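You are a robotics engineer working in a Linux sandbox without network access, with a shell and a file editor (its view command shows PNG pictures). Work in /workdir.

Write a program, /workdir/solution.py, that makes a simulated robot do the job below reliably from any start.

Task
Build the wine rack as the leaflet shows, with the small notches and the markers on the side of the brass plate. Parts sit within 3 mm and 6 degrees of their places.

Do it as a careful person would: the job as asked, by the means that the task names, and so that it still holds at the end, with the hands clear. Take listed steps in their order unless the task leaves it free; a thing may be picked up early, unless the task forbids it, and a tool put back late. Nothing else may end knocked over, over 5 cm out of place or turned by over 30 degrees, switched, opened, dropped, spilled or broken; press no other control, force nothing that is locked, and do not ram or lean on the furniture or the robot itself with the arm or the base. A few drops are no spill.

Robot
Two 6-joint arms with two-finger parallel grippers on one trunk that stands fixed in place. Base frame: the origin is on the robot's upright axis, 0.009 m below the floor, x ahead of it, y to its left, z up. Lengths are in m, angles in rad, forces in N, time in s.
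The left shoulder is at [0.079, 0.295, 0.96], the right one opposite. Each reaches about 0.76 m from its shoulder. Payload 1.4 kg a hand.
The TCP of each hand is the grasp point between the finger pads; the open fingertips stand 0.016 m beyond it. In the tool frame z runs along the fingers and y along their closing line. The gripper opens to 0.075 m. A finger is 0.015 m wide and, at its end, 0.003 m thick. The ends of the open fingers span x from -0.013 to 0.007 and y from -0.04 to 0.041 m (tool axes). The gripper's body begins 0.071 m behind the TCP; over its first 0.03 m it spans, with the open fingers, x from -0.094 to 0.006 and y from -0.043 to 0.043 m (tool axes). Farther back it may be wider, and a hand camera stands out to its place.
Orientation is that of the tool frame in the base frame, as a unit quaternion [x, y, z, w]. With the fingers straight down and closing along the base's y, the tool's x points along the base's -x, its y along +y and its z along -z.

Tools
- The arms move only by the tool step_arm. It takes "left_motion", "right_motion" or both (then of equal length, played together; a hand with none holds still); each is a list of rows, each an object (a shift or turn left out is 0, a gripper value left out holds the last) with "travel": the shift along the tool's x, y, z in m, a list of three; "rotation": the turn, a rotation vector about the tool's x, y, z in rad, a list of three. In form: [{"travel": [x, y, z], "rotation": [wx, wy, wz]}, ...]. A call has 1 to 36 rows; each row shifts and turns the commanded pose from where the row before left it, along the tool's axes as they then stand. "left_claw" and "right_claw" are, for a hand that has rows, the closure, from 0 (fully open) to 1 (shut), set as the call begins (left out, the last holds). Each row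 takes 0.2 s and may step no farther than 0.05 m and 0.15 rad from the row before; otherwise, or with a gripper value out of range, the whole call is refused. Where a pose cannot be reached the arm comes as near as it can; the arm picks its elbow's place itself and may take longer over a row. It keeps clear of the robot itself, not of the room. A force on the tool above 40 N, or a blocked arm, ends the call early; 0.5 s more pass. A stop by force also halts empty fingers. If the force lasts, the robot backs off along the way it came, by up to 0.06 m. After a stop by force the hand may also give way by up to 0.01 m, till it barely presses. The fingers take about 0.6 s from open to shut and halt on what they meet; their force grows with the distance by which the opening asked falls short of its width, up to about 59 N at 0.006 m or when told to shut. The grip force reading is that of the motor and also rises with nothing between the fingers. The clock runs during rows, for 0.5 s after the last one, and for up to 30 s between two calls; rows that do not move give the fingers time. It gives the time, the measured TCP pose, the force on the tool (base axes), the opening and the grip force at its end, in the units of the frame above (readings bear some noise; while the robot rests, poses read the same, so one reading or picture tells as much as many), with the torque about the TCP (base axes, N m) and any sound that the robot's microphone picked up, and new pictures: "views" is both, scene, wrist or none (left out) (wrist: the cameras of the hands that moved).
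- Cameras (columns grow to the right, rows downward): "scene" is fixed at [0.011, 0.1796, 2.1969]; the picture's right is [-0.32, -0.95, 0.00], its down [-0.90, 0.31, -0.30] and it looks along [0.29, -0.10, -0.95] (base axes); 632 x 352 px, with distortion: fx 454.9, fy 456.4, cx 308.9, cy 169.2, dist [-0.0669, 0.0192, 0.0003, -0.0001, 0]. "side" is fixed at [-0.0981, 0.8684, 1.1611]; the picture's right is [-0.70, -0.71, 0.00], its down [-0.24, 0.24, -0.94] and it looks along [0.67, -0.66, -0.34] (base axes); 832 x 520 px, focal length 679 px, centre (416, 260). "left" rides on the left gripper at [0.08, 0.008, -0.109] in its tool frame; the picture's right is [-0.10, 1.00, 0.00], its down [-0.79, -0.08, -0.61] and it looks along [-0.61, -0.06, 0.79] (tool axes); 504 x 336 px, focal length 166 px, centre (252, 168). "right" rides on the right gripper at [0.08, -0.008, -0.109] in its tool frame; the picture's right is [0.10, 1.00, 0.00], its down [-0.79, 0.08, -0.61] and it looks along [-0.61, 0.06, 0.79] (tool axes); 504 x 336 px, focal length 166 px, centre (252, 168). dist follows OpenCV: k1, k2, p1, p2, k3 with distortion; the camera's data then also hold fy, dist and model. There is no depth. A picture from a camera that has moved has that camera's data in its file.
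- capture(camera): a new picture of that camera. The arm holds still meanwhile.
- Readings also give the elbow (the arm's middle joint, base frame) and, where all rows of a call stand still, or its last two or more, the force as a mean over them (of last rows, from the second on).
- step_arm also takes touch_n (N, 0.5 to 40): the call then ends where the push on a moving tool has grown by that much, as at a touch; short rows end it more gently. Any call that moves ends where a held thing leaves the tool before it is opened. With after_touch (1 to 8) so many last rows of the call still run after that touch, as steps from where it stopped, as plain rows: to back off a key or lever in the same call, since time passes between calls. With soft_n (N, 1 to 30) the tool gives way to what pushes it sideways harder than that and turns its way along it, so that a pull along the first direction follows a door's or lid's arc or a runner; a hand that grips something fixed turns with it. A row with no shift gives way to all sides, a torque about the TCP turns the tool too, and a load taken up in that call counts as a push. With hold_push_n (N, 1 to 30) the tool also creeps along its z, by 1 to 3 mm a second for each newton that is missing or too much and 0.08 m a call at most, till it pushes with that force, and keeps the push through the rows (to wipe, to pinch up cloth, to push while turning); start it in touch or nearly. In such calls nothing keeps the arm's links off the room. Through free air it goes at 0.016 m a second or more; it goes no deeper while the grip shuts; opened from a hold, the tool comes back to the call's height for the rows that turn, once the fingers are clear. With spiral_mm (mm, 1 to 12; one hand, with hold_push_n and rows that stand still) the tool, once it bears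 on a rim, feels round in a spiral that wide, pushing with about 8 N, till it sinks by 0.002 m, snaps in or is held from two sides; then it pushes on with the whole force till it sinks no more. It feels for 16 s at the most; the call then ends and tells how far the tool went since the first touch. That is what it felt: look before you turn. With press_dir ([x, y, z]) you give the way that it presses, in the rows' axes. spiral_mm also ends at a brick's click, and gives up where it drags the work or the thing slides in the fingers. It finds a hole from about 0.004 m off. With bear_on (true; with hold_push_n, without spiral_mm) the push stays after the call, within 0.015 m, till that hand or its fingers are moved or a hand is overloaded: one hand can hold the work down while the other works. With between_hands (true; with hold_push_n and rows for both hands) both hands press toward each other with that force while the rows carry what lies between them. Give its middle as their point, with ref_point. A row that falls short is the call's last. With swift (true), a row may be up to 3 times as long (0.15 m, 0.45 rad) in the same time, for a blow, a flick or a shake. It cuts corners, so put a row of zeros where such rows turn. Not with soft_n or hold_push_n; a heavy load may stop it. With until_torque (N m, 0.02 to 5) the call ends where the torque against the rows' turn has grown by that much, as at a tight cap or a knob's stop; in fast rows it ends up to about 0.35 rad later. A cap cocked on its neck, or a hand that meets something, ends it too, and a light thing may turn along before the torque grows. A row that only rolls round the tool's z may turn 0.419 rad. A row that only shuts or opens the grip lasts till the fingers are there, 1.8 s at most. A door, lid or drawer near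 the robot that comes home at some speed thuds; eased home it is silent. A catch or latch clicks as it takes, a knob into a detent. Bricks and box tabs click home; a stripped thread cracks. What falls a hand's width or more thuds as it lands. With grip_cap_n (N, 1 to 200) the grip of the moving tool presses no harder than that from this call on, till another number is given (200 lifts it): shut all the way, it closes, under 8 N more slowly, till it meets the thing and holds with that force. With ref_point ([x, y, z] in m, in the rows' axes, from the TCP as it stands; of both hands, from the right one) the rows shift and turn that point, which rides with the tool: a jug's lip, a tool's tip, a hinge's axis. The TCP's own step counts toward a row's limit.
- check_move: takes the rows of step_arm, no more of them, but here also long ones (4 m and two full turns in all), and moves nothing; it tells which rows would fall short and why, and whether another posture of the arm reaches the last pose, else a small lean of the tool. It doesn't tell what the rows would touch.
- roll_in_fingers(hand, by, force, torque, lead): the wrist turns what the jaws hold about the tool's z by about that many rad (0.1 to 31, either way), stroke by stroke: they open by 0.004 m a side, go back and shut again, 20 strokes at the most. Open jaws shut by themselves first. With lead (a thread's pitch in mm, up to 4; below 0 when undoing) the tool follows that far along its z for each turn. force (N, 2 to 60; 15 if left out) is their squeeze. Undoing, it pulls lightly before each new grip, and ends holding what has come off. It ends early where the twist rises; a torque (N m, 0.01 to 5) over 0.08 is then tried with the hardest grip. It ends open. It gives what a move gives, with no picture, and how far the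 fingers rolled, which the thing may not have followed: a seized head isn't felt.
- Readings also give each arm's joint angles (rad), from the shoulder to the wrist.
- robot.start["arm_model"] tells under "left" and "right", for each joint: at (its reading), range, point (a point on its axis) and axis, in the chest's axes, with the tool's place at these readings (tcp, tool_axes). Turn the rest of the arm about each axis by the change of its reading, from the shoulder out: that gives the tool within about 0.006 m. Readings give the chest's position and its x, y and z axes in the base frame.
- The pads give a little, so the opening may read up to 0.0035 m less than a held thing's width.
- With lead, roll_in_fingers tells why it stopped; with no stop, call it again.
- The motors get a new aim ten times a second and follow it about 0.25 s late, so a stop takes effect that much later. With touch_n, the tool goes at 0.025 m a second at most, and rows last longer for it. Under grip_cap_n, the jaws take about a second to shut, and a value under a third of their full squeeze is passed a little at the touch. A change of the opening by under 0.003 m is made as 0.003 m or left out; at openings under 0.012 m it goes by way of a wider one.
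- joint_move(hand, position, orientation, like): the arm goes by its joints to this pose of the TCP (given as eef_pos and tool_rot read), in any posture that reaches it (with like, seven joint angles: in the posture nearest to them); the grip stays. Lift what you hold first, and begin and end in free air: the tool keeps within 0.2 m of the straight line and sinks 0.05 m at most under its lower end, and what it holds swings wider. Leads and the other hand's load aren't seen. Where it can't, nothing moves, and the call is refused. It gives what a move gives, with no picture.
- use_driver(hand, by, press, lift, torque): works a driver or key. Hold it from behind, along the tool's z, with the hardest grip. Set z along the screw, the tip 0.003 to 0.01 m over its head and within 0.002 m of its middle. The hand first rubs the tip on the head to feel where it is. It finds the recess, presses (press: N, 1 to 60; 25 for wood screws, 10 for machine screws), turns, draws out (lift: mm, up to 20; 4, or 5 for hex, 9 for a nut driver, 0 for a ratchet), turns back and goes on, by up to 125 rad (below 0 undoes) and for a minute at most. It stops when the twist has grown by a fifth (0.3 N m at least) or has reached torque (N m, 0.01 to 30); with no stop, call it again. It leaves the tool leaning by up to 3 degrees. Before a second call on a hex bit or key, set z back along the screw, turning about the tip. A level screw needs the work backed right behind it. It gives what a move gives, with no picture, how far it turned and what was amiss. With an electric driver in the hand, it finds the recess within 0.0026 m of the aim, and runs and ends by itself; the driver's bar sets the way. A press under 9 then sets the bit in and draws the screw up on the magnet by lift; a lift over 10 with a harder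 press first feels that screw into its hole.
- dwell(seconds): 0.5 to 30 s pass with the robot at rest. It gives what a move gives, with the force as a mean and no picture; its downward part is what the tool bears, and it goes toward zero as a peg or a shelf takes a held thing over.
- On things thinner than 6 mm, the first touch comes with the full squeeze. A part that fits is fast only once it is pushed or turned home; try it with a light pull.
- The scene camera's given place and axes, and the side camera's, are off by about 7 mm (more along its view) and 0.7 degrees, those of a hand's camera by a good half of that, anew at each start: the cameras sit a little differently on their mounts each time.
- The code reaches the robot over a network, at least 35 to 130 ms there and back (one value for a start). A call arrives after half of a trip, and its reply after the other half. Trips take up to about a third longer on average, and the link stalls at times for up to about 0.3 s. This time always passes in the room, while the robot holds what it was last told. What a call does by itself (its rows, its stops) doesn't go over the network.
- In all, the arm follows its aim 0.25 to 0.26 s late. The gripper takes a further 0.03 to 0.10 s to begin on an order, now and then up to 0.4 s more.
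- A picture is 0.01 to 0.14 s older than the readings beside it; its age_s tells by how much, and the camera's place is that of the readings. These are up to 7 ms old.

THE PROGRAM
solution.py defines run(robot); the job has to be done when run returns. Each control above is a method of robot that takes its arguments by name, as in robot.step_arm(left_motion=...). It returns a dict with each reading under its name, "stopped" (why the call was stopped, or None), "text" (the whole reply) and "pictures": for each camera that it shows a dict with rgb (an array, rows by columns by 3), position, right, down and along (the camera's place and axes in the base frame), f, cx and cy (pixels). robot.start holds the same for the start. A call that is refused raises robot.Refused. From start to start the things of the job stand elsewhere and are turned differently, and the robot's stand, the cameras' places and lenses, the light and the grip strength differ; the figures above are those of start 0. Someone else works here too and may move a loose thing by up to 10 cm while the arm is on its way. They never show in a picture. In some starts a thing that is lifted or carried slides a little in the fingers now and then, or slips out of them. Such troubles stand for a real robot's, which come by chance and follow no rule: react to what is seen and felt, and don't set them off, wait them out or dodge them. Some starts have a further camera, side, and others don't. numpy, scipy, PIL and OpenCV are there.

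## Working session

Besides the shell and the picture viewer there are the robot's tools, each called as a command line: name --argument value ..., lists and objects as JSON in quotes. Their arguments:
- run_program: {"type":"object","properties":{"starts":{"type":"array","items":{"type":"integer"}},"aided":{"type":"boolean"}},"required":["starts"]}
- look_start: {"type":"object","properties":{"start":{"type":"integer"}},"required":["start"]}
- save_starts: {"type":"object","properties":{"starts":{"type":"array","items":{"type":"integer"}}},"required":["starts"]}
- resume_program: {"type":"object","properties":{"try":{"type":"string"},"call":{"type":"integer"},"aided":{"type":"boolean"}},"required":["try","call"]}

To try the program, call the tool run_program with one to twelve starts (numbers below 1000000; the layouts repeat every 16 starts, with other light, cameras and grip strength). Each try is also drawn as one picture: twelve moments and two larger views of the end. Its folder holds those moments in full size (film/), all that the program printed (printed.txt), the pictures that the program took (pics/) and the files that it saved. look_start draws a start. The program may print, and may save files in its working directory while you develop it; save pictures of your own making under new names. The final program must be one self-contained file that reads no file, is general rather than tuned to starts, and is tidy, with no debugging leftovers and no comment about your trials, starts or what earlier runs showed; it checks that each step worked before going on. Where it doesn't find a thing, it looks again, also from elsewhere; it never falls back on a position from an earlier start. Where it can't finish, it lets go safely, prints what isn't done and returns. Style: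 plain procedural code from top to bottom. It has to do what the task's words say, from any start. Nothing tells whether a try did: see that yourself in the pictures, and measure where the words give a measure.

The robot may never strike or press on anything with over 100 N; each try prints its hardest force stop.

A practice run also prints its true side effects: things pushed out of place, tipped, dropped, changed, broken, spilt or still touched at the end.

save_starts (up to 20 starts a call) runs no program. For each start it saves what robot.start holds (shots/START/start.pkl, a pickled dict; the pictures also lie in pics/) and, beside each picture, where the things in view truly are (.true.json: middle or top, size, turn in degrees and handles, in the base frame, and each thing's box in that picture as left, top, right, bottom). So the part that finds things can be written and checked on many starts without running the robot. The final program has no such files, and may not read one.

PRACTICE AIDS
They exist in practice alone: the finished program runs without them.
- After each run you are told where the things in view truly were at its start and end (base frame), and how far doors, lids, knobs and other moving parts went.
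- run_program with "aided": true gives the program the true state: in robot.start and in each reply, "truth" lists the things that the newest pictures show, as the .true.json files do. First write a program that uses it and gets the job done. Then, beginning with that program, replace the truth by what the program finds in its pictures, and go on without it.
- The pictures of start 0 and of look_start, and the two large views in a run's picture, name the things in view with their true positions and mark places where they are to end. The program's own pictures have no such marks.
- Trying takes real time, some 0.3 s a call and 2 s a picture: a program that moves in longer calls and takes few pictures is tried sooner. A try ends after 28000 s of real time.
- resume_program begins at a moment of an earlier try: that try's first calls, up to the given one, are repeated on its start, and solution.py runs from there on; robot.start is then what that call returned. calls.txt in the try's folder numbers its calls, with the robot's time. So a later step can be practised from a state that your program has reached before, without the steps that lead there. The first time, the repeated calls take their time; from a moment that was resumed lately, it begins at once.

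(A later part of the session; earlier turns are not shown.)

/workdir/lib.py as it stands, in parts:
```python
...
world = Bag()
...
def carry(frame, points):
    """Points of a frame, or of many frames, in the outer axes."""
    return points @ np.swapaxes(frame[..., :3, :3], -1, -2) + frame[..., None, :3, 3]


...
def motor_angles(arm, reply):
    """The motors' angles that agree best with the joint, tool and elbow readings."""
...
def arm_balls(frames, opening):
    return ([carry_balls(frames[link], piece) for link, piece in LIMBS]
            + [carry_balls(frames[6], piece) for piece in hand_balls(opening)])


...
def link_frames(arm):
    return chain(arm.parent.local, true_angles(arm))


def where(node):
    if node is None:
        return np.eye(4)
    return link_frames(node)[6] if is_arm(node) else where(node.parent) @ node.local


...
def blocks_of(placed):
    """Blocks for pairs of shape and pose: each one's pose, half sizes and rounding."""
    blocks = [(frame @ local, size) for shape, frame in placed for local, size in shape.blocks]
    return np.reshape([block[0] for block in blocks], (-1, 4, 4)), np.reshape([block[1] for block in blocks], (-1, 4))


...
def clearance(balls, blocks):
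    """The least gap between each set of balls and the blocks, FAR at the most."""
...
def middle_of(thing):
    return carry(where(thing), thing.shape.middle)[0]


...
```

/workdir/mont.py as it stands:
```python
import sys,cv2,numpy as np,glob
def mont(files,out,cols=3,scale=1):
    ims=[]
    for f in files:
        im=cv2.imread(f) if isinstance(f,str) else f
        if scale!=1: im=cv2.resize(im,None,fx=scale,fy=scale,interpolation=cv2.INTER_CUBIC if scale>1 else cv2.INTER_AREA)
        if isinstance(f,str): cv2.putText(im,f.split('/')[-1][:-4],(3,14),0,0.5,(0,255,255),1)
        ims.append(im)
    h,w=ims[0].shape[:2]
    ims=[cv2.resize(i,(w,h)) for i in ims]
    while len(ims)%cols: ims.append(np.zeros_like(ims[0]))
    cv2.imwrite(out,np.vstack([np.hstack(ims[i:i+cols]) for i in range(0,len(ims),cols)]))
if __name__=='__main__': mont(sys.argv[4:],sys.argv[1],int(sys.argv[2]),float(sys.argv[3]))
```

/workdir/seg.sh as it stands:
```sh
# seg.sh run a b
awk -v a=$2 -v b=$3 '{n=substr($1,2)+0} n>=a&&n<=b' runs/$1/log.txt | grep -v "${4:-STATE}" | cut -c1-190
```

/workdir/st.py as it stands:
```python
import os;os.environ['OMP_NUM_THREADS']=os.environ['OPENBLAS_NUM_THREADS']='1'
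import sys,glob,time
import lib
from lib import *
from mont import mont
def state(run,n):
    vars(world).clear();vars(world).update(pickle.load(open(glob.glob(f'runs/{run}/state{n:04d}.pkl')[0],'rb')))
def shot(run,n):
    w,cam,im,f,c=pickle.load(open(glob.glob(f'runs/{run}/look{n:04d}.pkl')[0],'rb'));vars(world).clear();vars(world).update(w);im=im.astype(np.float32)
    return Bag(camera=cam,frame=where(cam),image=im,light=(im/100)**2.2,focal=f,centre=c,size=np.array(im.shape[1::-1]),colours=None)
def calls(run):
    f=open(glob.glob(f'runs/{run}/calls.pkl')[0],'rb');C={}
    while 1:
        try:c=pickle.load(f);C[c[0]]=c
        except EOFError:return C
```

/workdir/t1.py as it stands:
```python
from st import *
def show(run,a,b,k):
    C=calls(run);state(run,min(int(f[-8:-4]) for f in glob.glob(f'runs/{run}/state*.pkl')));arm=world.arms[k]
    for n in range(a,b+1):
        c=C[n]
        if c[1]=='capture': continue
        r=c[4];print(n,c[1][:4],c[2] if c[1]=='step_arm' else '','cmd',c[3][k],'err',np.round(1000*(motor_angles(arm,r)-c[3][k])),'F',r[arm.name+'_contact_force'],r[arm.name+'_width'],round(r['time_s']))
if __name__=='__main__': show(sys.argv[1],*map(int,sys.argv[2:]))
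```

```bash
cd /workdir && cat src/f_plan.py
```

```text
# ---------------------------------------------------------------- planning

FAR, HOVER = .04, .06


def rack_slots():
    """Each part's place on the base, in the leaflet's steps. The brass plate is on the base's -y side."""
    steps = []
    for level, marker in enumerate(MARKERS):
        foot = BASE_HEIGHT + level * (RAIL_HEIGHT + POST_HEIGHT)
        top = foot + RAIL_HEIGHT
        steps.append([('neck rail', pose([0, -PEG_Y, foot])), ('bottle rail', pose([0, PEG_Y, foot]))])
        steps.append([(marker, pose([0, -PEG_Y, top + MARKER_ROOF - MARKER_HEIGHT]))])
        if level < 2:
            steps.append([('post', pose(corner * [PEG_X, PEG_Y, 0] + top * Z)) for corner in CORNERS])
        else:
            steps.append([('top bar', pose([x, 0, top], np.pi / 2 * Z)) for x in (-PEG_X, PEG_X)])
    return [Bag(step=number, kind=kind, local=local) for number, step in enumerate(steps) for kind, local in step]


def symmetries(kind):
    count = 24 if kind in ('post', 'base') else 2
    return turn(2, np.arange(count) * 2 * np.pi / count)


def grasps_of(kind):
    """The ways to hold a part. Only those with a finite mounting cost can press it home."""
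    grasps = []

    def add(spot, tilts, width, mounting=(1, 0), extra=0, spin=0, back=0):
        for tilt in tilts:
            local = pose(spot, spin * Z) @ turn(1, np.pi - np.radians(tilt)) @ pose(-back * Z)
            cost = .4 * (tilt / 45) ** 2 + extra if mounting[0] <= tilt <= mounting[1] else np.inf
            grasps.append(Bag(local=local, width=width, extra=extra, mounting=cost))

    if kind == 'base':
        add((0, 0, .009), range(0, 56, 5), 2 * PEG_RADIUS, back=.011)
    elif kind == 'post':
        add((0, 0, .04), range(-48, 65, 8), .024, (-48, 56))
        add((0, 0, .035), (-90, -70, 75, 90), .024, back=.006)
    elif kind in MARKERS:
        add((0, 0, .022), range(-40, 49, 8), .0305, (-40, 40))
        add((0, 0, .024), range(-48, 49, 12), .0356, extra=1.5, spin=np.pi / 2)
    elif kind in RAILS:
        add((0, 0, .028), range(-16, 41, 8), .024, (-16, 40))
        add((-.085, 0, .028), range(0, 49, 12), .024, (0, 36), extra=1)
        add((.085, 0, .028), range(-36, 0, 6), .024, (-36, 0), extra=1)
        add((-.108, 0, .031), range(42, 55, 3), .024, extra=2, back=.003)
    else:
        add((0, 0, .012), range(-24, 41, 8), .024, (-24, 40), back=.01)
        add((-.055, 0, .012), range(0, 41, 10), .024, (0, 40), extra=.7, back=.009)
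        add((.055, 0, .013), (-30, -20), .024, (-30, 0), extra=.7, back=.009)
        add((-.078, 0, .013), range(30, 49, 3), .024, extra=1.5, back=.009)
    return grasps


def blocks_of(placed):
    """Blocks for pairs of shape and pose: each one's pose, half sizes and rounding."""
    blocks = [(frame @ local, size) for shape, frame in placed for local, size in shape.blocks]
    return np.reshape([block[0] for block in blocks], (-1, 4, 4)), np.reshape([block[1] for block in blocks], (-1, 4))


def obstacles(ignored=None, more=()):
    placed = [(thing.shape, where(thing)) for thing in found_things() if thing is not ignored and thing.kind != 'leaflet']
    return blocks_of(placed + fixtures() + list(more))


def clearance(balls, blocks):
    """The least gap between each set of balls and the blocks, FAR at the most."""
    frames, sizes = blocks
    flat, middles = balls.reshape(-1, 4), frames[:, :3, 3]
    gaps = np.full(len(flat), FAR)
    extents = (abs(frames[:, :3, :3]) * sizes[:, None, :3]).sum(2) + sizes[:, 3:] + FAR
    lows, highs = (flat[:, :3] - flat[:, 3:]).T.copy(), (flat[:, :3] + flat[:, 3:]).T.copy()
    for frame, size, low, high in zip(frames, sizes, middles - extents, middles + extents):
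        near = np.flatnonzero((lows[1] < high[1]) & (highs[1] > low[1]) & (lows[2] < high[2]))
        near = near[(lows[0, near] < high[0]) & (highs[0, near] > low[0])]
        beyond = abs((flat[near, :3] - frame[:3, 3]) @ frame[:3, :3]) - size[:3]
        aside = np.hypot(*np.maximum(beyond[:, :2], 0).T) + np.minimum(beyond[:, :2].max(1), 0) - size[3]
        distance = np.hypot(np.maximum(aside, 0), np.maximum(beyond[:, 2], 0))
        distance += np.minimum(np.maximum(aside, beyond[:, 2]), 0)
        gaps[near] = np.minimum(gaps[near], distance - flat[near, 3])
    return gaps.reshape(balls.shape[:-1]).min(-1)


def ball_gap(balls, others):
    centres, more = balls[..., :3], np.swapaxes(others, -1, -2)
    squares = (centres ** 2).sum(-1, keepdims=True) + (more[..., :3, :] ** 2).sum(-2, keepdims=True)
    gaps = np.sqrt(abs(squares - 2 * centres @ more[..., :3, :])) - balls[..., 3:] - more[..., 3:, :]
    return gaps.min((-1, -2))


def strain(arm, tools, reserve=1):
    """Joint angles for tool poses, and a cost that grows toward the arm's limits and is infinite beyond."""
    angles, slack = angles_for(arm.parent.local, tools)
    margin = np.minimum(angles - arm.local[0] - LOWEST, HIGHEST - angles + arm.local[0]).min(-1)
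    costs = .012 / np.maximum(slack, 1e-3) + .06 / np.maximum(margin, 1e-3) + .3 * (angles[..., 4] / 1.1) ** 4
    return angles, np.where((slack > .003 * reserve) & (margin > .07 * reserve), costs, np.inf)


def tool_costs(arm, tools, opening, blocks, lift):
    """The cost of bringing the open hand down to each tool pose from a little above it."""
    angles, costs = strain(arm, tools)
    angles, costs = angles.reshape(-1, 6), np.maximum(costs, strain(arm, raised(tools, lift))[1] / 2).ravel()
    usable = np.flatnonzero(np.isfinite(costs))
    for some in np.array_split(usable, len(usable) // 2000 + 1):
        pieces = arm_balls(chain(arm.parent.local, angles[some]), opening)
        balls = np.concatenate(pieces[1:] + [pieces[-1][:, -1:] + [0, 0, rise, 0] for rise in (lift / 2, lift)], -2)
        gap = np.min([clearance(balls * [1, 1, 1, 1.15], blocks), shelf_gap(arm, angles[some]),
                      ball_gap(pieces[-1], np.concatenate(pieces[:2], -2))], 0)
        floor = (balls[..., 2] - 1.2 * balls[..., 3]).min(-1) - table_height()
        costs[some] += np.where(np.minimum(gap, floor) > .002, .006 / np.maximum(gap, .002), np.inf)
    return costs.reshape(tools.shape[:-2])


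def shelf_gap(arm, angles):
    """The gap between the hand and the robot's shelf, as the robot itself reckons it from the motors."""
    tools = chain(arm.shoulder, angles - arm.local[0])[6]
    return clearance(carry_balls(tools, np.vstack(HAND)), blocks_of([(SHELF, np.eye(4))])) - .006


def holds_at(part, frames, blocks, mounting=False):
    """For each pose of a part, each arm and each grasp: the least cost, and the tool's pose for it."""
    grasps = grasps_of(part.kind)
    tools = frames[:, None, None] @ (symmetries(part.kind) @ np.array([grasp.local for grasp in grasps])[:, None])
    lift = lead_of(part.kind) + .025 if mounting else HOVER
    costs = np.stack([tool_costs(arm, tools, approach_opening(grasps[0].width), blocks, lift)
                      for arm in world.arms], 1)
    tools = np.take_along_axis(tools[:, None], costs.argmin(-1)[..., None, None, None], 3)[:, :, :, 0]
    return costs.min(-1) + [grasp.mounting if mounting else grasp.extra for grasp in grasps], tools


def approach_opening(width):
    return max(width + .018, .035)


def lead_of(kind):
    """How far above its place a part first touches the rack."""
    return MARKER_HEIGHT - MARKER_ROOF if kind in MARKERS else PEG_HEIGHT


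def free_places(part, rest, count):
    """Poses on the table with room around them, outside what is kept free."""
    spots = table_spots(.01, .04)
    reach = np.min([norm(spots[:, :2] - arm.shoulder[:2, 3], axis=1) for arm in world.arms], 0)
    spots = spots[(reach < .6) & (spots[:, 0] > .22)]
    frames = pose(spots[world.random.integers(len(spots), size=25 * count)],
                  world.random.uniform(0, 2 * np.pi, (25 * count, 1)) * Z) @ rest
    balls = carry_balls(frames, part.shape.balls[::2])
    room = np.minimum(clearance(balls, obstacles(part)), clearance(balls, world.reserved))
    return frames[(room > .03) & (table_margin(balls[..., :3]).min(1) > .025)][:count]


def plan_move(part, slots, rack, must_rest=False, direct=False):
    """The first move of the cheapest way to bring a part to one of the slots, by way of the table if need be."""
    start, start_tools = holds_at(part, where(part)[None], obstacles(part))
    start += 2 * np.isinf(holds_at(part, where(part)[None], blocks_of([rack_bulk()]))[0]) * world.placed
    start += min(part.failures, 4) * (.4 * world.random.random(start.shape) + world.random.random((2, 1)))
    goal, goal_tools = holds_at(part, world.site @ np.array([slot.local for slot in slots]), rack, True)
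    onward, tools, resting = goal, goal_tools, must_rest or (not direct and (start + goal).min() > 5)
    if resting and np.isfinite(start).any():
        rests = [pose()] + ([] if where(part)[2, 2] > .9 else [nearest_rest(part)])
        places = np.concatenate([free_places(part, rest, 120 if part.kind == 'post' else 500) for rest in rests])
        between, between_tools = holds_at(part, places, obstacles(part, [rack_bulk(part.kind if must_rest else None)]))
        remaining = goal.min(0)
        for stop in range(3):
            from_place = 2.5 + (between + remaining).min((1, 2))
            remaining = np.minimum(remaining, (between + from_place[:, None, None]).min(0, initial=np.inf))
        from_place = np.minimum(from_place, 20 if must_rest else np.inf) + 2 * norm(places[:, :3, 3] - where(part)[:3, 3], axis=1)
        detour = between + from_place[:, None, None]
        resting = must_rest or (start + detour).min(initial=np.inf) < (start + goal).min()
        if resting:
            onward, tools = detour, between_tools
    costs = start + onward
    if not np.isfinite(costs).any():
        return None
    place, arm, grasp = np.unravel_index(costs.argmin(), costs.shape)
    grip = inv(where(part)) @ start_tools[0, arm, grasp]
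    goal = inv(where(world.table) if resting else world.site) @ tools[place, arm, grasp] @ inv(grip)
    return Bag(part=part, arm=world.arms[arm], width=grasps_of(part.kind)[grasp].width, grip=grip, goal=goal,
               cost=costs.min(), onto=world.table if resting else world.base, slot=None if resting else slots[place])


def plan_raking(part):
    """An arm, the pose in which its shut fingers reach behind a far part or else onto it, and the way to draw."""
    options, frame, shape = [], where(part), part.shape
    shares, beyond, tilts, rolls = lattice(np.linspace(-.8, .8, 9), (0, .025, .03, .035, .04, .045, .05),
                                           np.radians(np.arange(30, 71, 5)), np.radians(np.arange(-90, 91, 45))).T
    spots = carry(frame, shape.middle + np.outer(shares * shape.high[0], X))
    heights = np.where(beyond, table_height() + .008, carry(frame, shape.inside)[:, 2].max() + .006)
    for arm in world.arms:
        bearings = turn(2, np.arctan2(*(spots - arm.shoulder[:3, 3]).T[1::-1]))
        tips = np.c_[(spots + beyond[:, None] * bearings[:, :3, 0])[:, :2], heights]
        tools = pose(tips) @ bearings @ turn(1, -tilts) @ turn(2, rolls) @ turn(1, np.pi) @ pose(-.016 * Z)
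        costs = np.where(beyond, tool_costs(arm, tools, 0, obstacles(), HOVER),
                         tool_costs(arm, tools, 0, obstacles(part), HOVER) + 6) + 4 * abs(shares)
        best = costs.argmin()
        pulls = pose(np.outer(np.arange(0, .26, .01), -bearings[best, :3, 0]))
        gaps = clearance(carry_balls(pulls @ frame, shape.balls), obstacles(part))
        free = (gaps > min(gaps[0] - .004, .02)) & np.isfinite(tool_costs(arm, pulls @ tools[best], 0, obstacles(part), HOVER))
        free &= norm((pulls @ tools[best] - arm.shoulder)[:, :2, 3], axis=1) > .47
        if free[:6].all():
            options.append((costs[best], arm, tools[best], pulls[np.cumprod(free).sum() - 1]))
    return min(options, key=lambda option: option[0])[1:] if options else None


def nearest_rest(part):
    """The way to lie on the table, with the middle over the origin, that is closest to how a part is turned."""
    up = where(part)[2, :3]
    faces = np.array([Z, unit(up * [1, 1, 0])]) if part.kind == 'post' else BOX_FACES
    face = faces[(faces @ up).argmax()]
    way = pose(rotation=unit(np.cross(face, Z) + 1e-9 * X) * np.arccos(face[2]))
    points = carry(way, np.vstack([part.shape.edges[:, :3], 0 * Z]))
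    return pose(-np.r_[carry(way, part.shape.middle)[0, :2], points[:, 2].min()]) @ way


def rack_before(slot, base):
    """The blocks of the rack as it stands when that slot's step begins."""
    return blocks_of([(world.base.shape, base)] + [(world.shapes[other.kind], base @ other.local)
                                                   for other in world.slots if other.step < slot.step])


def slot_costs(slot, sites):
    """For each pose of the base, the least cost of mounting that slot's part."""
    grasps = [grasp for grasp in grasps_of(slot.kind) if np.isfinite(grasp.mounting)]
    tools = slot.local @ symmetries(slot.kind)[:, None] @ np.array([grasp.local for grasp in grasps])
    hand = np.vstack(hand_balls(approach_opening(grasps[0].width))) * [1, 1, 1, 1.15]
    gaps = clearance(carry_balls(tools, hand), rack_before(slot, np.eye(4)))
    fixed = (.006 / np.maximum(gaps, .002) + [grasp.mounting for grasp in grasps])[gaps > .003]
    supply = np.mean([where(part)[1, 3] for part in world.parts if part.kind == slot.kind and part.found] or [0])
    costs = []
    for arm in world.arms:
        placed = sites[:, None] @ tools[gaps > .003]
        beyond = pose(.02 * unit((placed - arm.shoulder)[..., :3, 3]) + .045 * Z) @ placed
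        effort = np.maximum(strain(arm, placed)[1], np.minimum(strain(arm, beyond)[1] / 2, 5))
        costs.append((effort + fixed).min(1) + 1.5 * (slot.kind in RAILS) * ((supply - sites[:, 1, 3]) * arm.side < 0))
    return np.min(costs, 0)


def slide_path(first, last, count):
    shares = np.linspace(0, 1, count)[:, None]
    swing = heading(inv(first) @ last)[..., None, None]
    return pose(shares * (last - first)[..., None, :3, 3]) @ first @ pose(rotation=shares * swing * Z)


def choose_site():
    """Where the base should stand: every slot in easy reach, and few parts in the way."""
    base = where(world.base)
    grid = lattice(np.arange(.3, .58, .015), np.arange(-.2, .21, .025), np.radians(np.arange(-90, 91, 7.5)))
    sites = np.concatenate([base[None], pose(np.c_[grid[:, :2], np.full(len(grid), base[2, 3])], (grid[:, 2:] + heading(base)) * Z)])
    sites = sites[table_margin(carry(sites, CORNERS * world.base.shape.high)).min(1) > 0]
    paths = slide_path(base, sites, 7)
    gaps = clearance(carry_balls(paths, world.base.shape.balls[::8]), blocks_of(fixtures()))
    clear = gaps.min(1) >= np.minimum(gaps[:, 0] - .002, .03)
    sites, backs = sites[clear], inv(paths[clear])
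    totals = 2 * norm(sites[:, :3, 3] - base[:3, 3], axis=1) + .3 * abs(heading(inv(base) @ sites))
    for part in world.parts:
        if part.found:
            points = carry(backs, carry(where(part), np.outer(np.linspace(-1, 1, 5), X) * part.shape.high))
            totals += .35 * ((abs(points[..., :2]) - world.base.shape.high[:2]).max(-1).min((1, 2)) < .03)
    for slot in world.slots[::-1]:
        totals += .25 * slot_costs(slot, sites) ** 2
        best = np.argsort(totals)[:max(100, len(sites) // 2)]
        sites, totals = sites[best], totals[best]
    debug('site', to_six(base), to_six(sites[0]), totals[0], np.round([slot_costs(slot, sites[:1])[0] for slot in world.slots], 1))  #D
    return sites[0]


def plan_slide(path, blocks):
    """The pegs and grasps by which the two hands can draw the base farthest along a path."""
    grasps = grasps_of('base')
    local = (pose(CORNERS * [PEG_X, PEG_Y, 0] + BASE_HEIGHT * Z)[:, None, None] @ symmetries('base')[:, None]
             @ np.array([grasp.local for grasp in grasps])).reshape(4, -1, 4, 4)
    options = []
    for arm in world.arms:
        costs = np.maximum.accumulate(tool_costs(arm, path[:, None, None] @ local, .035, blocks, HOVER))
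        worth = np.minimum(costs, 20).sum(0)
        options.append([Bag(peg=peg, local=local[peg, index], cost=worth[peg, index],
                            steps=np.isfinite(costs[:, peg, index]).sum(),
                            balls=carry_balls(local[peg, index], np.vstack(hand_balls(.035)[2:])))
                        for peg in range(4) for index in np.argsort(worth[peg])[:12]])
    pairs = [(left, right) for left in options[0] for right in options[1]
             if left.peg != right.peg and ball_gap(left.balls, right.balls) > .035]
    return min(pairs, key=lambda pair: pair[0].cost + pair[1].cost - 40 * min(pair[0].steps, pair[1].steps), default=None)


def other_arm(arm):
    return world.arms[arm.side > 0]


def route_gaps(arm, angles):
    """The least gap that the arm, with what it holds, leaves to anything at each set of joint angles."""
    frames, held, other = chain(arm.parent.local, angles), held_by(arm), other_arm(arm)
    pieces = arm_balls(frames, arm.opening)
    outlying = np.concatenate([pieces[-1]] + ([carry_balls(frames[6] @ held.local, held.shape.balls)] if held else []), -2)
    balls = np.concatenate(pieces[1:-1] + [outlying], -2)
    bulky = np.vstack([piece[piece[:, 3] > .012] for piece in arm_balls(link_frames(other), other.opening)])
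    return np.min([clearance(balls, obstacles(held)), (balls[..., 2] - balls[..., 3]).min(-1) - table_height() - .045,
                   ball_gap(balls[..., ::3, :], bulky) - .03, shelf_gap(arm, angles) + .015,
                   ball_gap(outlying[..., 3::3, :], np.concatenate(pieces[:2], -2)) + .01], 0)


def plan_route(arm, goal):
    """Joint angles to pass through on a short way to the goal that keeps clear of everything."""
    ends = np.array([true_angles(arm), goal])
    tools, end_gaps = chain(arm.parent.local, ends)[6], route_gaps(arm, ends)
    inward = unit((arm.shoulder[:3, 3] - tools[:, :3, 3]) * [1, 1, 0])
    routes = np.linspace(*ends, 5)[None]
    for generation in range(45):
        angles = np.concatenate([np.linspace(routes[:, leg], routes[:, leg + 1], 15, axis=1)[:, 1:] for leg in range(4)], 1)
        from_ends = norm(chain(arm.parent.local, angles)[6][..., None, :3, 3] - tools[:, :3, 3], axis=-1)
        lack = np.maximum(np.minimum((end_gaps - .002 + .25 * from_ends).min(-1), .035) - route_gaps(arm, angles), 0)
        legs = norm(np.diff(routes, axis=1) * [.4, .4, .3, .15, .1, .05], axis=2)
        worst = lack.max(1)
        order = np.argsort((legs * (1 + 100 * lack.reshape(-1, 4, 14).mean(2))).sum(1) + 10 * worst + 2000 * worst ** 2)
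        best, shortfall = routes[order[0]], worst[order[0]]
        if shortfall < .001 + .0003 * generation and generation not in (1, 2, 3):
            break
        rises, pulls = world.random.random((2, 60, 2, 1)) ** 2
        shifts = .3 * rises * Z + .25 * pulls ** 2 * inward + world.random.normal(size=(60, 2, 3)) * .03 * pulls
        vias, costs = strain(arm, pose(shifts) @ tools)
        vias = vias[np.isfinite(costs).all(1)][:30 if generation < 2 else 10]
        middles = vias.mean(1) + world.random.random((len(vias), 1)) ** 3 * [0, -.9, 0, .6, 0, 0]
        nudges = world.random.normal(size=(20, 3, 6)) * .3 * world.random.random((20, 3, 1)) ** 3
        vias = np.concatenate([np.insert(vias, 1, middles, axis=1), routes[world.random.choice(order[:3], 20), 1:4] + nudges])
        vias = np.clip(vias, LOWEST + .07 + arm.local[0], HIGHEST - .07 + arm.local[0])
        routes = np.concatenate([routes[order[:3]], np.insert(vias, [0, 3], ends, axis=1)])
    debug('   route', generation, shortfall, end_gaps) if generation > 8 else None  #D
    return best if shortfall < .02 else None


def rack_bulk(kind=None):
    """A block round the rack at its site, as high as it is now or when the last part of a kind is due."""
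    slot = (vacant_slots(kind) or world.slots[-1:])[-1 if kind else 0]
    top = slot.local[2, 3] + world.shapes[slot.kind].high[2]
    return Bag(blocks=[(pose(), (*world.base.shape.high[:2] + .008, top, 0))]), world.site


def fixtures():
    """Shapes and poses of what stays where it is."""
    leaflets = [(thing.shape, where(thing)) for thing in found_things() if thing.kind == 'leaflet']
    return leaflets + [(SHELF, np.eye(4))]
```

```bash
cd /workdir && cat src/g_move.py src/c_estimate.py
```

```text
# ---------------------------------------------------------------- moving the arms

PARKED = (40, .19, .07, 10)


def rows_of(path):
    tools = chain(np.eye(4), path)[6]
    rows = inv(tools[..., :-1, :, :]) @ tools[..., 1:, :, :]
    return to_six(rows.reshape(-1, 4, 4)).reshape(rows.shape[:-2] + (6,))


def row_sizes(path):
    """Each row's share of the longest that is allowed."""
    rows = rows_of(path)
    return np.maximum(norm(rows[..., :3], axis=-1) / .05, norm(rows[..., 3:], axis=-1) / .15)


def step(arms, paths, **options):
    """Takes arms through sets of motor angles, one row to a set, and tells whether they went all the way."""
    paths = np.array([np.vstack([arm.command, np.clip(path, LOWEST, HIGHEST)]) for arm, path in zip(arms, paths)])
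    while row_sizes(paths).max() > .98:
        long = np.flatnonzero(row_sizes(paths).max(0) > .98)
        paths = np.insert(paths, long + 1, (paths[:, long] + paths[:, long + 1]) / 2, axis=1)
    for first in range(0, paths.shape[1] - 1, 36):
        for arm, path in zip(arms, paths[:, first:first + 37]):
            arm.command = path[-1]
            options[arm.name + '_motion'] = [{'travel': row[:3], 'rotation': row[3:]} for row in rows_of(path).tolist()]
        try:
            reply = world.robot.step_arm(**options)
        except world.robot.Refused:
            debug('EXC', traceback.format_exc()[-300:])  #D
            for arm, path in zip(arms, paths):
                arm.command = path[first]
            return False
        take_readings(reply)
        if reply['stopped'] or 'out of reach' in reply['text']:
            debug('STOPPED', reply['stopped'], [line for line in reply['text'].split('\n') if 'reach' in line])  #D
            for arm in arms:
                arm.command, arm.astray = arm.angles, not reply['stopped']
            return False
    return True


def take_over(arm):
    """Makes the measured pose the commanded one, after the two have parted by an unknown amount."""
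    reply = world.robot.dwell(seconds=.5)
    try:
        take_readings(world.robot.joint_move(hand=arm.name, position=reply[arm.name + '_eef_pos'],
                                             orientation=reply[arm.name + '_tool_rot'],
                                             like=reply[arm.name + '_joint angles']))
    except world.robot.Refused:
        debug('EXC', traceback.format_exc()[-300:])  #D
        return
    arm.command, arm.astray = motor_angles(arm, reply), False


def set_opening(arm, opening):
    if abs(opening - arm.opening) > .003:
        step([arm], [np.tile(arm.command, (4, 1))], **{arm.name + '_claw': 1 - min(opening / FULL_OPENING, 1)})


def command_for(arm, angles):
    return angles - angle_errors(arm, angles - arm.local[0]) - arm.sag


def travel(arm, goal):
    """Moves through free air to these joint angles."""
    if arm.astray:
        take_over(arm)
    route = plan_route(arm, goal)
    if route is None:
        debug('NO ROUTE', arm.name, goal)  #D
        return False
    arm.sag = .4 * arm.sag
    stops = [arm.command] + [command_for(arm, angles) for angles in route[1:]]
    path = np.vstack([np.linspace(first, last, 60) for first, last in zip(stops, stops[1:])])
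    rows = np.cumsum(row_sizes(path) / .45)
    shares = np.linspace(0, 1, int(rows[-1]) + 3)[1:]
    shares -= .06 * np.sin(2 * np.pi * shares)
    path = path[1 + np.searchsorted(rows, shares * rows[-1] - 1e-9)]
    speeds = np.diff(np.vstack([arm.command, path]), axis=0)
    leads = FRICTION_BAND * np.tanh(speeds / .005) + speeds * np.repeat([0, .6], 3)
    if not step([arm], [np.vstack([path + leads, path[-1]])]):
        return False
    if row_sizes(np.array([arm.command, arm.angles]))[0] > .7:
        debug('ASTRAY', arm.angles - arm.command)  #D
        arm.command, arm.astray = arm.angles, True
        return False
    return True


def travel_to(arm, tool):
    angles, cost = strain(arm, tool, .2)
    return np.isfinite(cost) and travel(arm, angles)


def park(arm):
    goal = posture(arm, *PARKED)
    return abs(true_angles(arm) - goal).max() < .1 or travel(arm, goal)


def shaken(path):
    """A path with a tremor that dies away at its end, which keeps the joints from sticking."""
    sizes = np.r_[np.full(len(path), .85), np.linspace(1, .42, 6), 0] * (-1) ** np.arange(len(path) + 7)[::-1]
    tremor = TREMOR * (1 + .04 * abs(weight_torques(path[-1])))
    return np.vstack([path, np.tile(path[-1], (7, 1))]) + np.outer(sizes, tremor)


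def straight_path(arm, tool, spacing):
    first, last = chain(arm.shoulder, np.array([arm.command, command_for(arm, angles_for(arm.parent.local, tool)[0])]))[6]
    count = int(norm(to_six(inv(first) @ last) * np.repeat([1, .1], 3)) / spacing) + 2
    return angles_for(arm.shoulder, blend(first, last, np.linspace(0, 1, count)[1:]))[0]


def ease(arm, tool, spacing=.005):
    return step([arm], [shaken(straight_path(arm, tool, spacing))])


def miss(arm, tool, reached):
    """How far apart two tool poses have the fingertips, or the ends of the held part's foot."""
    part = held_by(arm)
    points = carry(part.local, np.outer((-.9, .9), X) * part.shape.high) if part else .016 * Z[None]
    return norm((carry(tool, points) - carry(reached, points)) * [1, 1, .4], axis=-1).max(-1)


def settle(arm, tool, is_close):
    """Brings the hand to a pose in free air, learning by how much the arm trails its command."""
    for attempt in range(12):
        if is_close(1 + attempt / 10):
            break
        if not ease(arm, tool) or miss(arm, tool, where(arm)) > max(.015 - .005 * attempt, .007):
            arm.sag = np.zeros(6)
            debug('HINDERED', attempt, miss(arm, tool, where(arm)))  #D
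            return False
        debug('   settle', round(1000 * miss(arm, tool, where(arm)), 1), np.round(1000 * (arm.angles - arm.command - arm.sag)), np.round(1000 * arm.sag))  #D
        arm.sag = np.clip(arm.sag + (arm.angles - arm.command - arm.sag) * max(1 / (1.8 + attempt), .25), -.035, .035)
    return True


def settle_at(arm, tool, tolerance):
    return settle(arm, tool, lambda leeway: miss(arm, tool, where(arm)) < leeway * tolerance)


def press(arm, tool, force):
    """Goes toward a pose and bears down with about that force, by leading each soft joint by its share."""
    frames = link_frames(arm)
    lead = -force * jacobian(frames, frames[6][:3, 3])[2] / STIFFNESS
    goal = command_for(arm, angles_for(arm.parent.local, tool)[0]) + lead
    return step([arm], [shaken(np.linspace(arm.command, goal, 7)[1:])])


def photograph(name):
    reply = world.robot.dwell(seconds=.5)
    take_readings(reply)
    return reply, make_view(name, world.robot.capture(camera=name)['pictures'][name])


def look(name):
    view = photograph(name)[1]
    debug_before(view)  #D
    observe(view)
    debug_after(view)  #D
    for thing in found_things():
        if thing.shown > 10 and not is_arm(thing.parent):
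            thing.misses = thing.amiss * (thing.misses + (2 if thing.shown > 25 and thing.match + thing.tinted < .5 else .6))
    return view


# ---------------------------------------------------------------- what is known, and how well
#
# One Kalman filter holds all poses. Each node has a pose in its parent's axes and six numbers of
# error. An arm has its joints' offsets, their give under weight and their passing play instead.

ARM_SPREAD = np.array([[.008, .008, .008, .055, .035, .045], [1e-5, .0005, .0005, .003, .003, .001],
                       [.003, .002, .002, .003, .003, .003]])
ARM_GIVE = [0, .0008, .0001, .008, .004, 0]
KINDS = (['base', 'leaflet'] + 3 * ['neck rail'] + 3 * ['bottle rail'] + 2 * ['top bar'] + 8 * ['post']
         + list(MARKERS))


def add_node(parent, local, spread, **more):
    start = sum(len(node.spread) for node in world.nodes)
    node = Bag(parent=parent, local=local, spread=np.ravel(spread), span=slice(start, start + np.size(spread)), **more)
    world.nodes.append(node)
    return node


def camera_pose(picture):
    axes = np.array([picture['right'], picture['down'], picture['along']]).T
    return pose(picture['position'], Rotation.from_matrix(axes).as_rotvec())


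def set_up(robot):
    vars(world).clear()
    vars(world).update(robot=robot, random=np.random.default_rng(0), nodes=[], arms=[], cameras={}, placed=False)
    pictures = robot.start['pictures']
    world.table = add_node(None, pose(.74 * Z), [.03, .03, .015, 0, 0, .02], edge=None)
    world.cameras['scene'] = add_node(None, camera_pose(pictures['scene']), [.007, .007, .015, .012, .012, .012])
    for name, side in (('left', 1), ('right', -1)):
        shoulder = pose([.06, .3 * side, .96])
        root = add_node(None, shoulder @ turn(1, -.015), [.005, .003, .003, .006, .008, .002])
        arm = add_node(root, np.array([np.zeros(6), ARM_GIVE, np.zeros(6)]), ARM_SPREAD,
                       name=name, side=side, shoulder=shoulder, opening=FULL_OPENING, sag=np.zeros(6), astray=False)
        arm.angles = arm.command = motor_angles(arm, robot.start)
        mounting = inv(chain(shoulder, arm.angles)[6]) @ camera_pose(pictures[name])
        world.arms.append(arm)
        world.cameras[name] = add_node(arm, mounting, [.0035] * 3 + [.006] * 3)
    world.shapes = {kind: make_shape(kind) for kind in dict.fromkeys(KINDS)}
    world.things = [add_node(world.table, pose(), np.zeros(6), kind=kind, shape=world.shapes[kind], found=False,
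                             slot=None, misses=0, failures=0, shown=0, amiss=False) for kind in KINDS]
    world.base, world.parts = world.things[0], world.things[2:]
    world.slots, world.reserved = rack_slots(), blocks_of([])
    forget_certainty()


def forget_certainty():
    spread = np.diag(np.concatenate([node.spread for node in world.nodes]))
    for arm in world.arms:
        spread[arm.parent.span.start, arm.span.start + 3] = .24 * ARM_SPREAD[0, 3]  # the wrist errs about the TCP
    world.covariance = spread @ spread.T


def is_arm(node):
    return any(node is arm for arm in world.arms)


def angle_errors(arm, angles):
    return arm.local[0] + arm.local[1] * weight_torques(angles) + arm.local[2]


def true_angles(arm):
    return arm.angles + angle_errors(arm, arm.angles)


def link_frames(arm):
    return chain(arm.parent.local, true_angles(arm))


def where(node):
    if node is None:
        return np.eye(4)
    return link_frames(node)[6] if is_arm(node) else where(node.parent) @ node.local


def slopes_of(node):
    """How the filter's errors move a node, as a small motion about the origin."""
    if node is None:
        return np.zeros((6, len(world.covariance)))
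    slopes = slopes_of(node.parent)
    if is_arm(node):
        joints = jacobian(link_frames(node), np.zeros(3))
        slopes[:, node.span] = np.hstack([joints, joints * weight_torques(node.angles), joints])
    else:
        slopes[:, node.span] = adjoint(where(node))
    return slopes


def correct(errors):
    for node in world.nodes:
        error = errors[node.span]
        node.local = node.local + error.reshape(3, 6) if is_arm(node) else node.local @ from_six(error)


def take_readings(reply):
    for arm in world.arms:
        angles = motor_angles(arm, reply)
        moved = norm(angles - arm.angles)
        arm.angles, arm.opening = angles, reply[arm.name + '_width']
        kept = (.85 if moved > .002 else .98) * np.exp(-moved / .4)
        play = slice(arm.span.stop - 6, arm.span.stop)
        arm.local = arm.local * [[1], [1], [kept]]
        world.covariance[play] *= kept
        world.covariance[:, play] *= kept
        world.covariance[play, play] += (1 - kept ** 2) * np.diag(ARM_SPREAD[2] ** 2)


def attach(thing, parent):
    """From now on the thing moves with another parent."""
    change = np.eye(len(world.covariance))
    change[thing.span] = inv(adjoint(where(thing))) @ (slopes_of(thing) - slopes_of(parent))
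    world.covariance = change @ world.covariance @ change.T
    thing.local, thing.parent = inv(where(parent)) @ where(thing), parent


def in_own_axes(thing, frame, spread):
    """The covariance of motions that have this spread in the axes of a frame."""
    slopes = adjoint(inv(where(thing)) @ frame) * spread
    return slopes @ slopes.T


def disturbance(thing):
    """The covariance of a knock or a slide, for a thing on the table, on the rack or in a hand."""
    if is_arm(thing.parent):
        return in_own_axes(thing, where(thing.parent), [.004, .0005, .004, .01, .1, .01])
    if thing.parent is world.base:
        shift = (.005, .0005, .0015) if thing.kind in MARKERS else (.001, .001, .003)
        return np.diag(np.square([*shift, .02, .03, .005]))
    spin = .004 / max(.015, thing.shape.high[0])
    return in_own_axes(thing, pose(where(thing)[:3, 3]), [.005, .005, .0001, .001, .001, spin])


def loosen(thing, share=1):
    world.covariance[thing.span, thing.span] += share ** 2 * disturbance(thing)


def assume(thing, parent, frame, share):
    """Forgets where a thing was and puts it at a pose, within a share of a disturbance."""
    thing.parent, thing.local, thing.found = parent, inv(where(parent)) @ frame, True
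    world.covariance[thing.span] = world.covariance[:, thing.span] = 0
    loosen(thing, share)


def constrain(thing, wanted, frame, spread):
    """Takes in that a thing has the wanted pose on its parent, within a spread in the axes of a frame."""
    noise = in_own_axes(thing, frame, spread)
    gain = world.covariance[:, thing.span] @ inv(world.covariance[thing.span, thing.span] + noise)
    gap = adjoint(inv(where(thing)) @ frame) @ to_six(inv(frame) @ wanted @ inv(where(thing)) @ frame)
    world.covariance = world.covariance - gain @ world.covariance[thing.span]
    correct(gain @ gap)


def found_things():
    return [thing for thing in world.things if thing.found]


def held_by(arm):
    return next((thing for thing in found_things() if thing.parent is arm), None)
```

```bash
cd /workdir && sh seg.sh 019_start38 690 730; python3 t1.py 019_start38 708 720 0; cat t_tr.py; ls; ls runs 2>/dev/null | tail -30
```

```text
[690]    held post14 s33 m0.90 t0.48 [27.2 -0.2 27.8] [-0.653  0.002 -0.757]
[690] pressed 6 [ 1.   0.4  0.  -0.6 -4.1 -1.1]
[695] MOUNTED post14 [0.6 0.2 0. ] 0.8573
[695] MOVE post16 left slot 2.383 [ 0.472 -0.238  0.892]
[700]    settle 2.8 [ 8.  7.  1.  1. -6. -7.] [ 0.  1.  3. -0.  0. -0.]
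[703]    settle 1.6 [ 5. -1. -0. -2. -3. -2.] [ 4.  5.  4.  1. -3. -4.]
[704] grip post16 0.0227
[707]    held post16 s36 m0.94 t0.60 [33.7 -0.1 22.5] [-0.83   0.001 -0.558]
[711]    held post16 s37 m0.95 t0.51 [33.6 -0.2 22. ] [-0.83   0.001 -0.558]
[712]    settle 2.7 [ -1. -28.  60. -35.   2.   1.] [ 3.  2.  2. -0. -2. -2.]
[714]    held post16 s33 m0.95 t0.49 [33.7 -0.2 22.1] [-0.831  0.002 -0.556]
[715]    settle 2.6 [ -1. -14.  39. -23.   1.  -2.] [  2. -14.  35. -20.  -1.  -2.]
[716]    settle 2.8 [-2.  0. 16. -8.  4.  2.] [  2. -22.  35. -32.  -0.  -3.]
[717]    settle 3 [ 1. -2. 16. -4. -0. -2.] [  1. -22.  35. -35.   1.  -2.]
[718]    settle 3 [-2.  9.  3. -1.  2.  0.] [  2. -22.  35. -35.   1.  -2.]
[718] above [ 0.8 -0.2 12.6 -1.5  1.   0.2]
[720] pressed 3 [ 0.2 -0.4 -1.6 -6.3 -2.5 -1.9]
[722]    held post16 s28 m0.94 t0.42 [33.7 -0.2 21.9] [-0.832  0.003 -0.555]
[725]    held post16 s28 m0.93 t0.37 [33.8 -0.3 21.7] [-0.833  0.003 -0.553]
[725] pressed 6 [-0.8 -0.   0.4  2.3 -0.6  1.6]
[730] MOUNTED post16 [0.2 0.7 0.5] 0.915
[730] MOVE post13 left slot 1.011 [0.43  0.027 0.892]
708 step {} cmd [-0.77   0.855 -0.827 -1.158 -0.179 -0.077] err [  3. -35.  53. -38. -14. -11.] F [-6.2, 5.9, -2.7] 0.023 1600
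709 step {} cmd [-0.902  1.034 -1.017 -1.076 -0.135 -0.064] err [  1. -31.  55. -29.  -3.  -8.] F [0.3, -1.1, 0.2] 0.023 1602
710 dwel  cmd [-0.902  1.034 -1.017 -1.076 -0.135 -0.064] err [  1. -31.  55. -29.  -3.  -8.] F [0.2, 0.2, 0.8] 0.023 1603
712 step {} cmd [-0.902  1.003 -0.874 -1.201 -0.128 -0.065] err [  2. -27.  62. -35.  -0.  -1.] F [-3.5, 4.9, -2.0] 0.0227 1608
713 dwel  cmd [-0.902  1.003 -0.874 -1.201 -0.128 -0.065] err [  2. -26.  62. -35.  -0.  -2.] F [-4.5, 6.0, -2.5] 0.0227 1609
715 step {} cmd [-0.903  1.009 -0.883 -1.194 -0.128 -0.061] err [  2. -28.  74. -42.   0.  -3.] F [-4.5, 7.1, -2.6] 0.023 1613
716 step {} cmd [-0.902  1.017 -0.884 -1.181 -0.129 -0.061] err [  0. -22.  51. -40.   4.  -0.] F [-0.2, -0.3, 0.0] 0.023 1616
717 step {} cmd [-0.902  1.017 -0.884 -1.178 -0.131 -0.061] err [  2. -24.  51. -39.   1.  -4.] F [-0.4, -0.3, 0.4] 0.0229 1620
718 step {} cmd [-0.902  1.017 -0.884 -1.179 -0.132 -0.061] err [ -0. -13.  38. -36.   3.  -2.] F [6.4, -7.5, 2.6] 0.023 1623
719 step {} cmd [-0.902  1.048 -0.884 -1.179 -0.132 -0.061] err [  1. -43.  59. -50.   3.  -2.] F [-3.6, 5.3, -0.5] 0.0229 1624
720 step {} cmd [-0.902  1.046 -0.826 -1.166 -0.131 -0.061] err [  2. -38.  24. -93.  -4.  -2.] F [3.5, -5.3, 3.8] 0.0229 1629
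from st import *
run,a,b=sys.argv[1],int(sys.argv[2]),int(sys.argv[3]);C=calls(run);last=None
for n in range(a,min(b,max(C))+1):
    t=C[n][4].get('truth') or [];m=[x for x in t if x['name'].startswith(sys.argv[4])]
    if not m: continue
    s=[(x['name'][:4],[round(1000*v) for v in x['centre']],x['yaw'],x.get('tilt')) for x in t if 'base' in x['name'] or norm(np.array(x['centre'])-m[0]['centre'])<.02]
    k=s and [x for x in s if x[0].startswith(sys.argv[4][:3])][0][1]
    if k!=last: print(n,C[n][1][:4],*s)
    last=k
ba0.pkl
ba0.py
ba1.py
ba12.pkl
ba15.pkl
ba5.pkl
build.py
cfg.json
cnt.sh
dev
dry.sh
e1.py
ed.py
ev.sh
exp_id.py
exp_survey.py
g1.py
km.py
km2.py
lay.py
lib.py
mont.py
old
pics
runs
seg.sh
sh.py
shots
solution.py
src
st.py
start0
t1.py
t2.py
t_bar.py
t_bias.py
t_col.py
t_dry.py
t_end.py
t_geo.py
t_held.py
t_id.py
t_id2.py
t_id3.py
t_j.py
t_jump.py
t_mark.py
t_mark2.py
t_s2.py
t_site.py
t_slip.py
t_slip2.py
t_survey.py
t_touch.py
t_tr.py
v
017_start16
017_start17
017_start18
017_start21
017_start23
017_start24
018_start19
018_start20
018_start22
018_start25
018_start26
018_start27
018_start28
018_start29
018_start30
018_start31
018_start34
018_start39
019_start32
019_start33
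019_start35
019_start36
019_start37
019_start38
019_start40
019_start41
019_start43
019_start45
019_start46
019_start47
```

```bash
cd /workdir && python3 t_tr.py 019_start38 560 900 green | head -40; echo; python3 t_tr.py 019_start43 700 900 green | head -40; cat t_mark2.py; cat st.py; cat t_touch.py
```

```text
560 step ('wine', [454, -105, 750], -44.0, 0) ('gree', [272, -473, 746], 96.0, 0)
628 step ('wine', [454, -105, 750], -44.0, 0) ('gree', [274, -473, 746], 97.0, 0)
629 step ('wine', [454, -105, 750], -44.0, 0) ('gree', [275, -473, 806], 97.0, 0)
632 step ('wine', [454, -105, 750], -44.0, 0) ('gree', [395, -167, 929], 136.0, 1)
635 step ('wine', [454, -105, 750], -44.0, 0) ('gree', [396, -164, 909], 136.0, 0)
638 step ('wine', [454, -105, 750], -44.0, 0) ('gree', [398, -162, 911], 136.0, 0)
639 step ('wine', [454, -105, 750], -44.0, 0) ('gree', [397, -162, 903], 136.0, 1)
640 step ('wine', [454, -105, 750], -44.0, 0) ('gree', [396, -162, 889], 136.0, 1)
645 step ('wine', [454, -105, 750], -44.0, 0) ('gree', [397, -162, 884], 136.0, 1)
646 step ('wine', [454, -105, 750], -44.0, 0) ('gree', [396, -162, 881], 136.0, 1)
649 step ('wine', [454, -105, 750], -44.0, 0) ('gree', [397, -162, 881], 136.0, 1)
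653 step ('wine', [454, -105, 750], -44.0, 0) ('gree', [396, -162, 880], 136.0, 0)
712 step ('wine', [454, -105, 750], -44.0, 0) ('gree', [397, -162, 880], 136.0, 0)
716 step ('wine', [454, -105, 750], -44.0, 0) ('gree', [401, -166, 880], 135.0, 0)
717 step ('wine', [454, -105, 750], -44.0, 0) ('gree', [400, -165, 880], 136.0, 0)
718 step ('wine', [454, -105, 750], -44.0, 0) ('gree', [401, -166, 880], 136.0, 0)
719 step ('wine', [454, -105, 750], -44.0, 0) ('gree', [400, -165, 881], 136.0, 0)
720 step ('wine', [454, -105, 750], -44.0, 0) ('gree', [401, -166, 880], 136.0, 0)
786 dwel ('wine', [454, -105, 750], -44.0, 0) ('gree', [402, -165, 880], 136.0, 0)
861 step ('wine', [454, -105, 750], -44.0, 0) ('gree', [401, -165, 880], 136.0, 0)
864 step ('wine', [454, -105, 750], -44.0, 0) ('gree', [401, -166, 880], 136.0, 0)
868 step ('wine', [454, -105, 750], -44.0, 0) ('gree', [401, -165, 880], 136.0, 0)

700 capt ('wine', [467, 19, 762], -68.0, 0) ('neck', [393, -11, 891], -68.0, 0) ('gree', [394, -12, 892], 112.0, 1)
703 step ('wine', [467, 19, 762], -68.0, 0) ('neck', [394, -10, 891], -68.0, 1) ('gree', [394, -10, 897], 112.0, 1)
704 step ('wine', [467, 19, 762], -68.0, 0) ('neck', [393, -11, 891], -68.0, 1) ('gree', [393, -9, 893], 112.0, 2)
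705 step ('wine', [467, 19, 762], -68.0, 0) ('neck', [394, -11, 891], -68.0, 1) ('gree', [394, -10, 893], 112.0, 2)
710 step ('wine', [467, 19, 762], -68.0, 0) ('neck', [393, -11, 891], -68.0, 0) ('gree', [393, -10, 898], 112.0, 2)
711 dwel ('wine', [467, 19, 762], -68.0, 0) ('neck', [393, -11, 891], -68.0, 0) ('gree', [394, -10, 898], 112.0, 2)
713 step ('wine', [467, 19, 762], -68.0, 0) ('neck', [393, -11, 891], -68.0, 0) ('gree', [392, -9, 900], 112.0, 1)
714 step ('wine', [467, 19, 762], -68.0, 0) ('neck', [393, -11, 891], -68.0, 0) ('gree', [392, -8, 893], 112.0, 2)
715 step ('wine', [467, 19, 762], -68.0, 0) ('neck', [393, -11, 891], -68.0, 0) ('gree', [392, -9, 893], 112.0, 2)
716 step ('wine', [467, 19, 762], -68.0, 0) ('neck', [393, -11, 891], -68.0, 0) ('gree', [393, -9, 893], 112.0, 2)
717 step ('wine', [467, 19, 762], -68.0, 0) ('neck', [393, -11, 891], -68.0, 0) ('gree', [393, -10, 893], 112.0, 2)
721 step ('wine', [467, 19, 762], -68.0, 0) ('neck', [393, -11, 891], -68.0, 0) ('gree', [393, -10, 892], 112.0, 0)
826 step ('wine', [467, 19, 762], -68.0, 0) ('neck', [392, -11, 891], -68.0, 0) ('gree', [393, -12, 892], 112.0, 0)
829 step ('wine', [467, 19, 762], -68.0, 0) ('neck', [392, -11, 891], -68.0, 0) ('gree', [394, -12, 892], 112.0, 0)
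830 dwel ('wine', [467, 19, 762], -68.0, 0) ('neck', [392, -11, 891], -68.0, 0) ('gree', [394, -13, 892], 112.0, 0)
859 step ('wine', [467, 19, 762], -68.0, 0) ('neck', [392, -11, 891], -68.0, 1) ('gree', [392, -13, 892], 112.0, 1)
862 step ('wine', [467, 19, 762], -68.0, 0) ('neck', [392, -10, 891], -68.0, 0) ('gree', [393, -13, 892], 112.0, 0)
from st import *
import re
for d in sorted(glob.glob(f'runs/{sys.argv[1]}*')):
    run=d[5:];C=calls(run);L=open(d+'/log.txt').read()
    for col in ('red','gree'):
        M=re.findall(r'\[(\d+)\] MOUNTED '+col+r'\d+ \[ *(\S+)',L)
        if not M: continue
        n0=int(M[-1][0]);out=[];last=None;vals=[]
        for n in range(n0-8,max(C)+1):
            t=C[n][4].get('truth') or [];m=[x for x in t if x['name'].startswith(col)];b=[x for x in t if 'base' in x['name']]
            if not(m and b): continue
            r=[x for x in t if 'neck' in x['name'] and norm(np.array(x['centre'])-m[0]['centre'])<.02]
            if not r: continue
            y=np.radians(b[0]['yaw']);v=1000*(np.array(m[0]['centre'])-r[0]['centre'])@[np.cos(y),np.sin(y),0];vals.append(v)
            if last is None or abs(v-last)>1.45: out.append(f'{n}:{v:.1f}');last=v
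        print(run[-2:],col,'est',M[-1][1],'first',round(np.mean(vals[:40]),1),'last',round(np.mean(vals[-60:]),1),' '.join(out[:8]))
import os;os.environ['OMP_NUM_THREADS']=os.environ['OPENBLAS_NUM_THREADS']='1'
import sys,glob,time
import lib
from lib import *
from mont import mont
def state(run,n):
    vars(world).clear();vars(world).update(pickle.load(open(glob.glob(f'runs/{run}/state{n:04d}.pkl')[0],'rb')))
def shot(run,n):
    w,cam,im,f,c=pickle.load(open(glob.glob(f'runs/{run}/look{n:04d}.pkl')[0],'rb'));vars(world).clear();vars(world).update(w);im=im.astype(np.float32)
    return Bag(camera=cam,frame=where(cam),image=im,light=(im/100)**2.2,focal=f,centre=c,size=np.array(im.shape[1::-1]),colours=None)
def calls(run):
    f=open(glob.glob(f'runs/{run}/calls.pkl')[0],'rb');C={}
    while 1:
        try:c=pickle.load(f);C[c[0]]=c
        except EOFError:return C
from st import *
import re
def gaps(run,a,b,kind):
    C=calls(run);F=sorted(int(f[-8:-4]) for f in glob.glob(f'runs/{run}/look*.pkl'));out=[]
    for n in range(a,b):
        if C[n][1]!='step_arm': continue
        shot(run,max(f for f in F if f<=n));p=[t for t in world.parts if t.kind.startswith(kind)][0]
        for arm in world.arms:
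            arm.angles=motor_angles(arm,C[n][4]);arm.opening=C[n][4][arm.name+'_width']
            g=[clearance(x,blocks_of([(p.shape,where(p))])) for x in arm_balls(link_frames(arm),arm.opening)]
            if min(g)<.016: out.append(f'{n}{arm.name[0]} piece{np.argmin(g)} {1000*min(g):.0f} {np.round(1000*carry(inv(where(arm)),middle_of(p))[0])}')
    print(run,*out[::2],sep='\n')
gaps('019_start43',735,990,'green');gaps('019_start38',665,900,'green')
```

```bash
cd /workdir && ls runs/019_start38 | head -5; ls runs/019_start38/film; python3 mont.py v/a.jpg 2 0.7 runs/019_start38/look0711.jpg runs/019_start38/look0714.jpg runs/019_start38/look0722.jpg runs/019_start38/look0730.jpg; cat > t_t2.py <<'E'
from st import *
run='019_start38';C=calls(run)
shot(run,714);p=[t for t in world.parts if t.kind.startswith('green')][0]
for n in range(709,722):
    arm=world.arms[0]
    if C[n][1]!='step_arm': continue
    arm.angles=motor_angles(arm,C[n][4])
    g=[clearance(x,blocks_of([(p.shape,where(p))])) for x in arm_balls(link_frames(arm),arm.opening)]
    print(n,np.round(1000*np.array(g)),np.round(1000*carry(inv(where(arm)),middle_of(p))[0]))
E
python3 t_t2.py
```

```text
calls.pkl
calls.txt
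film
film.png
log.txt
00_0s.png
01_47s.png
02_124s.png
03_218s.png
04_344s.png
05_538s.png
06_885s.png
07_1097s.png
08_1360s.png
09_1677s.png
10_2065s.png
11_2397s.png
709 [40. 40. 40. 40. 40. 40. 40. 40. 40. 40.] [135. -27. -33.]
712 [40. 40. 40. 40. 40. 40. 40. 40. 40. 33.] [115. -28. -47.]
715 [40. 40. 40. 40. 40. 40. 40. 40. 40. 30.] [112. -27. -49.]
716 [40. 40. 40. 40. 40. 40. 40. 40. 40. 29.] [111. -26. -50.]
717 [40. 40. 40. 40. 40. 40. 40. 40. 40. 31.] [112. -28. -49.]
718 [40. 40. 40. 40. 40. 40. 40. 40. 40. 28.] [111. -26. -51.]
719 [40. 40. 40. 40. 40. 40. 40. 40. 40. 24.] [105. -27. -53.]
720 [40. 40. 40. 40. 40. 40. 40. 40. 40. 18.] [100. -27. -58.]
```

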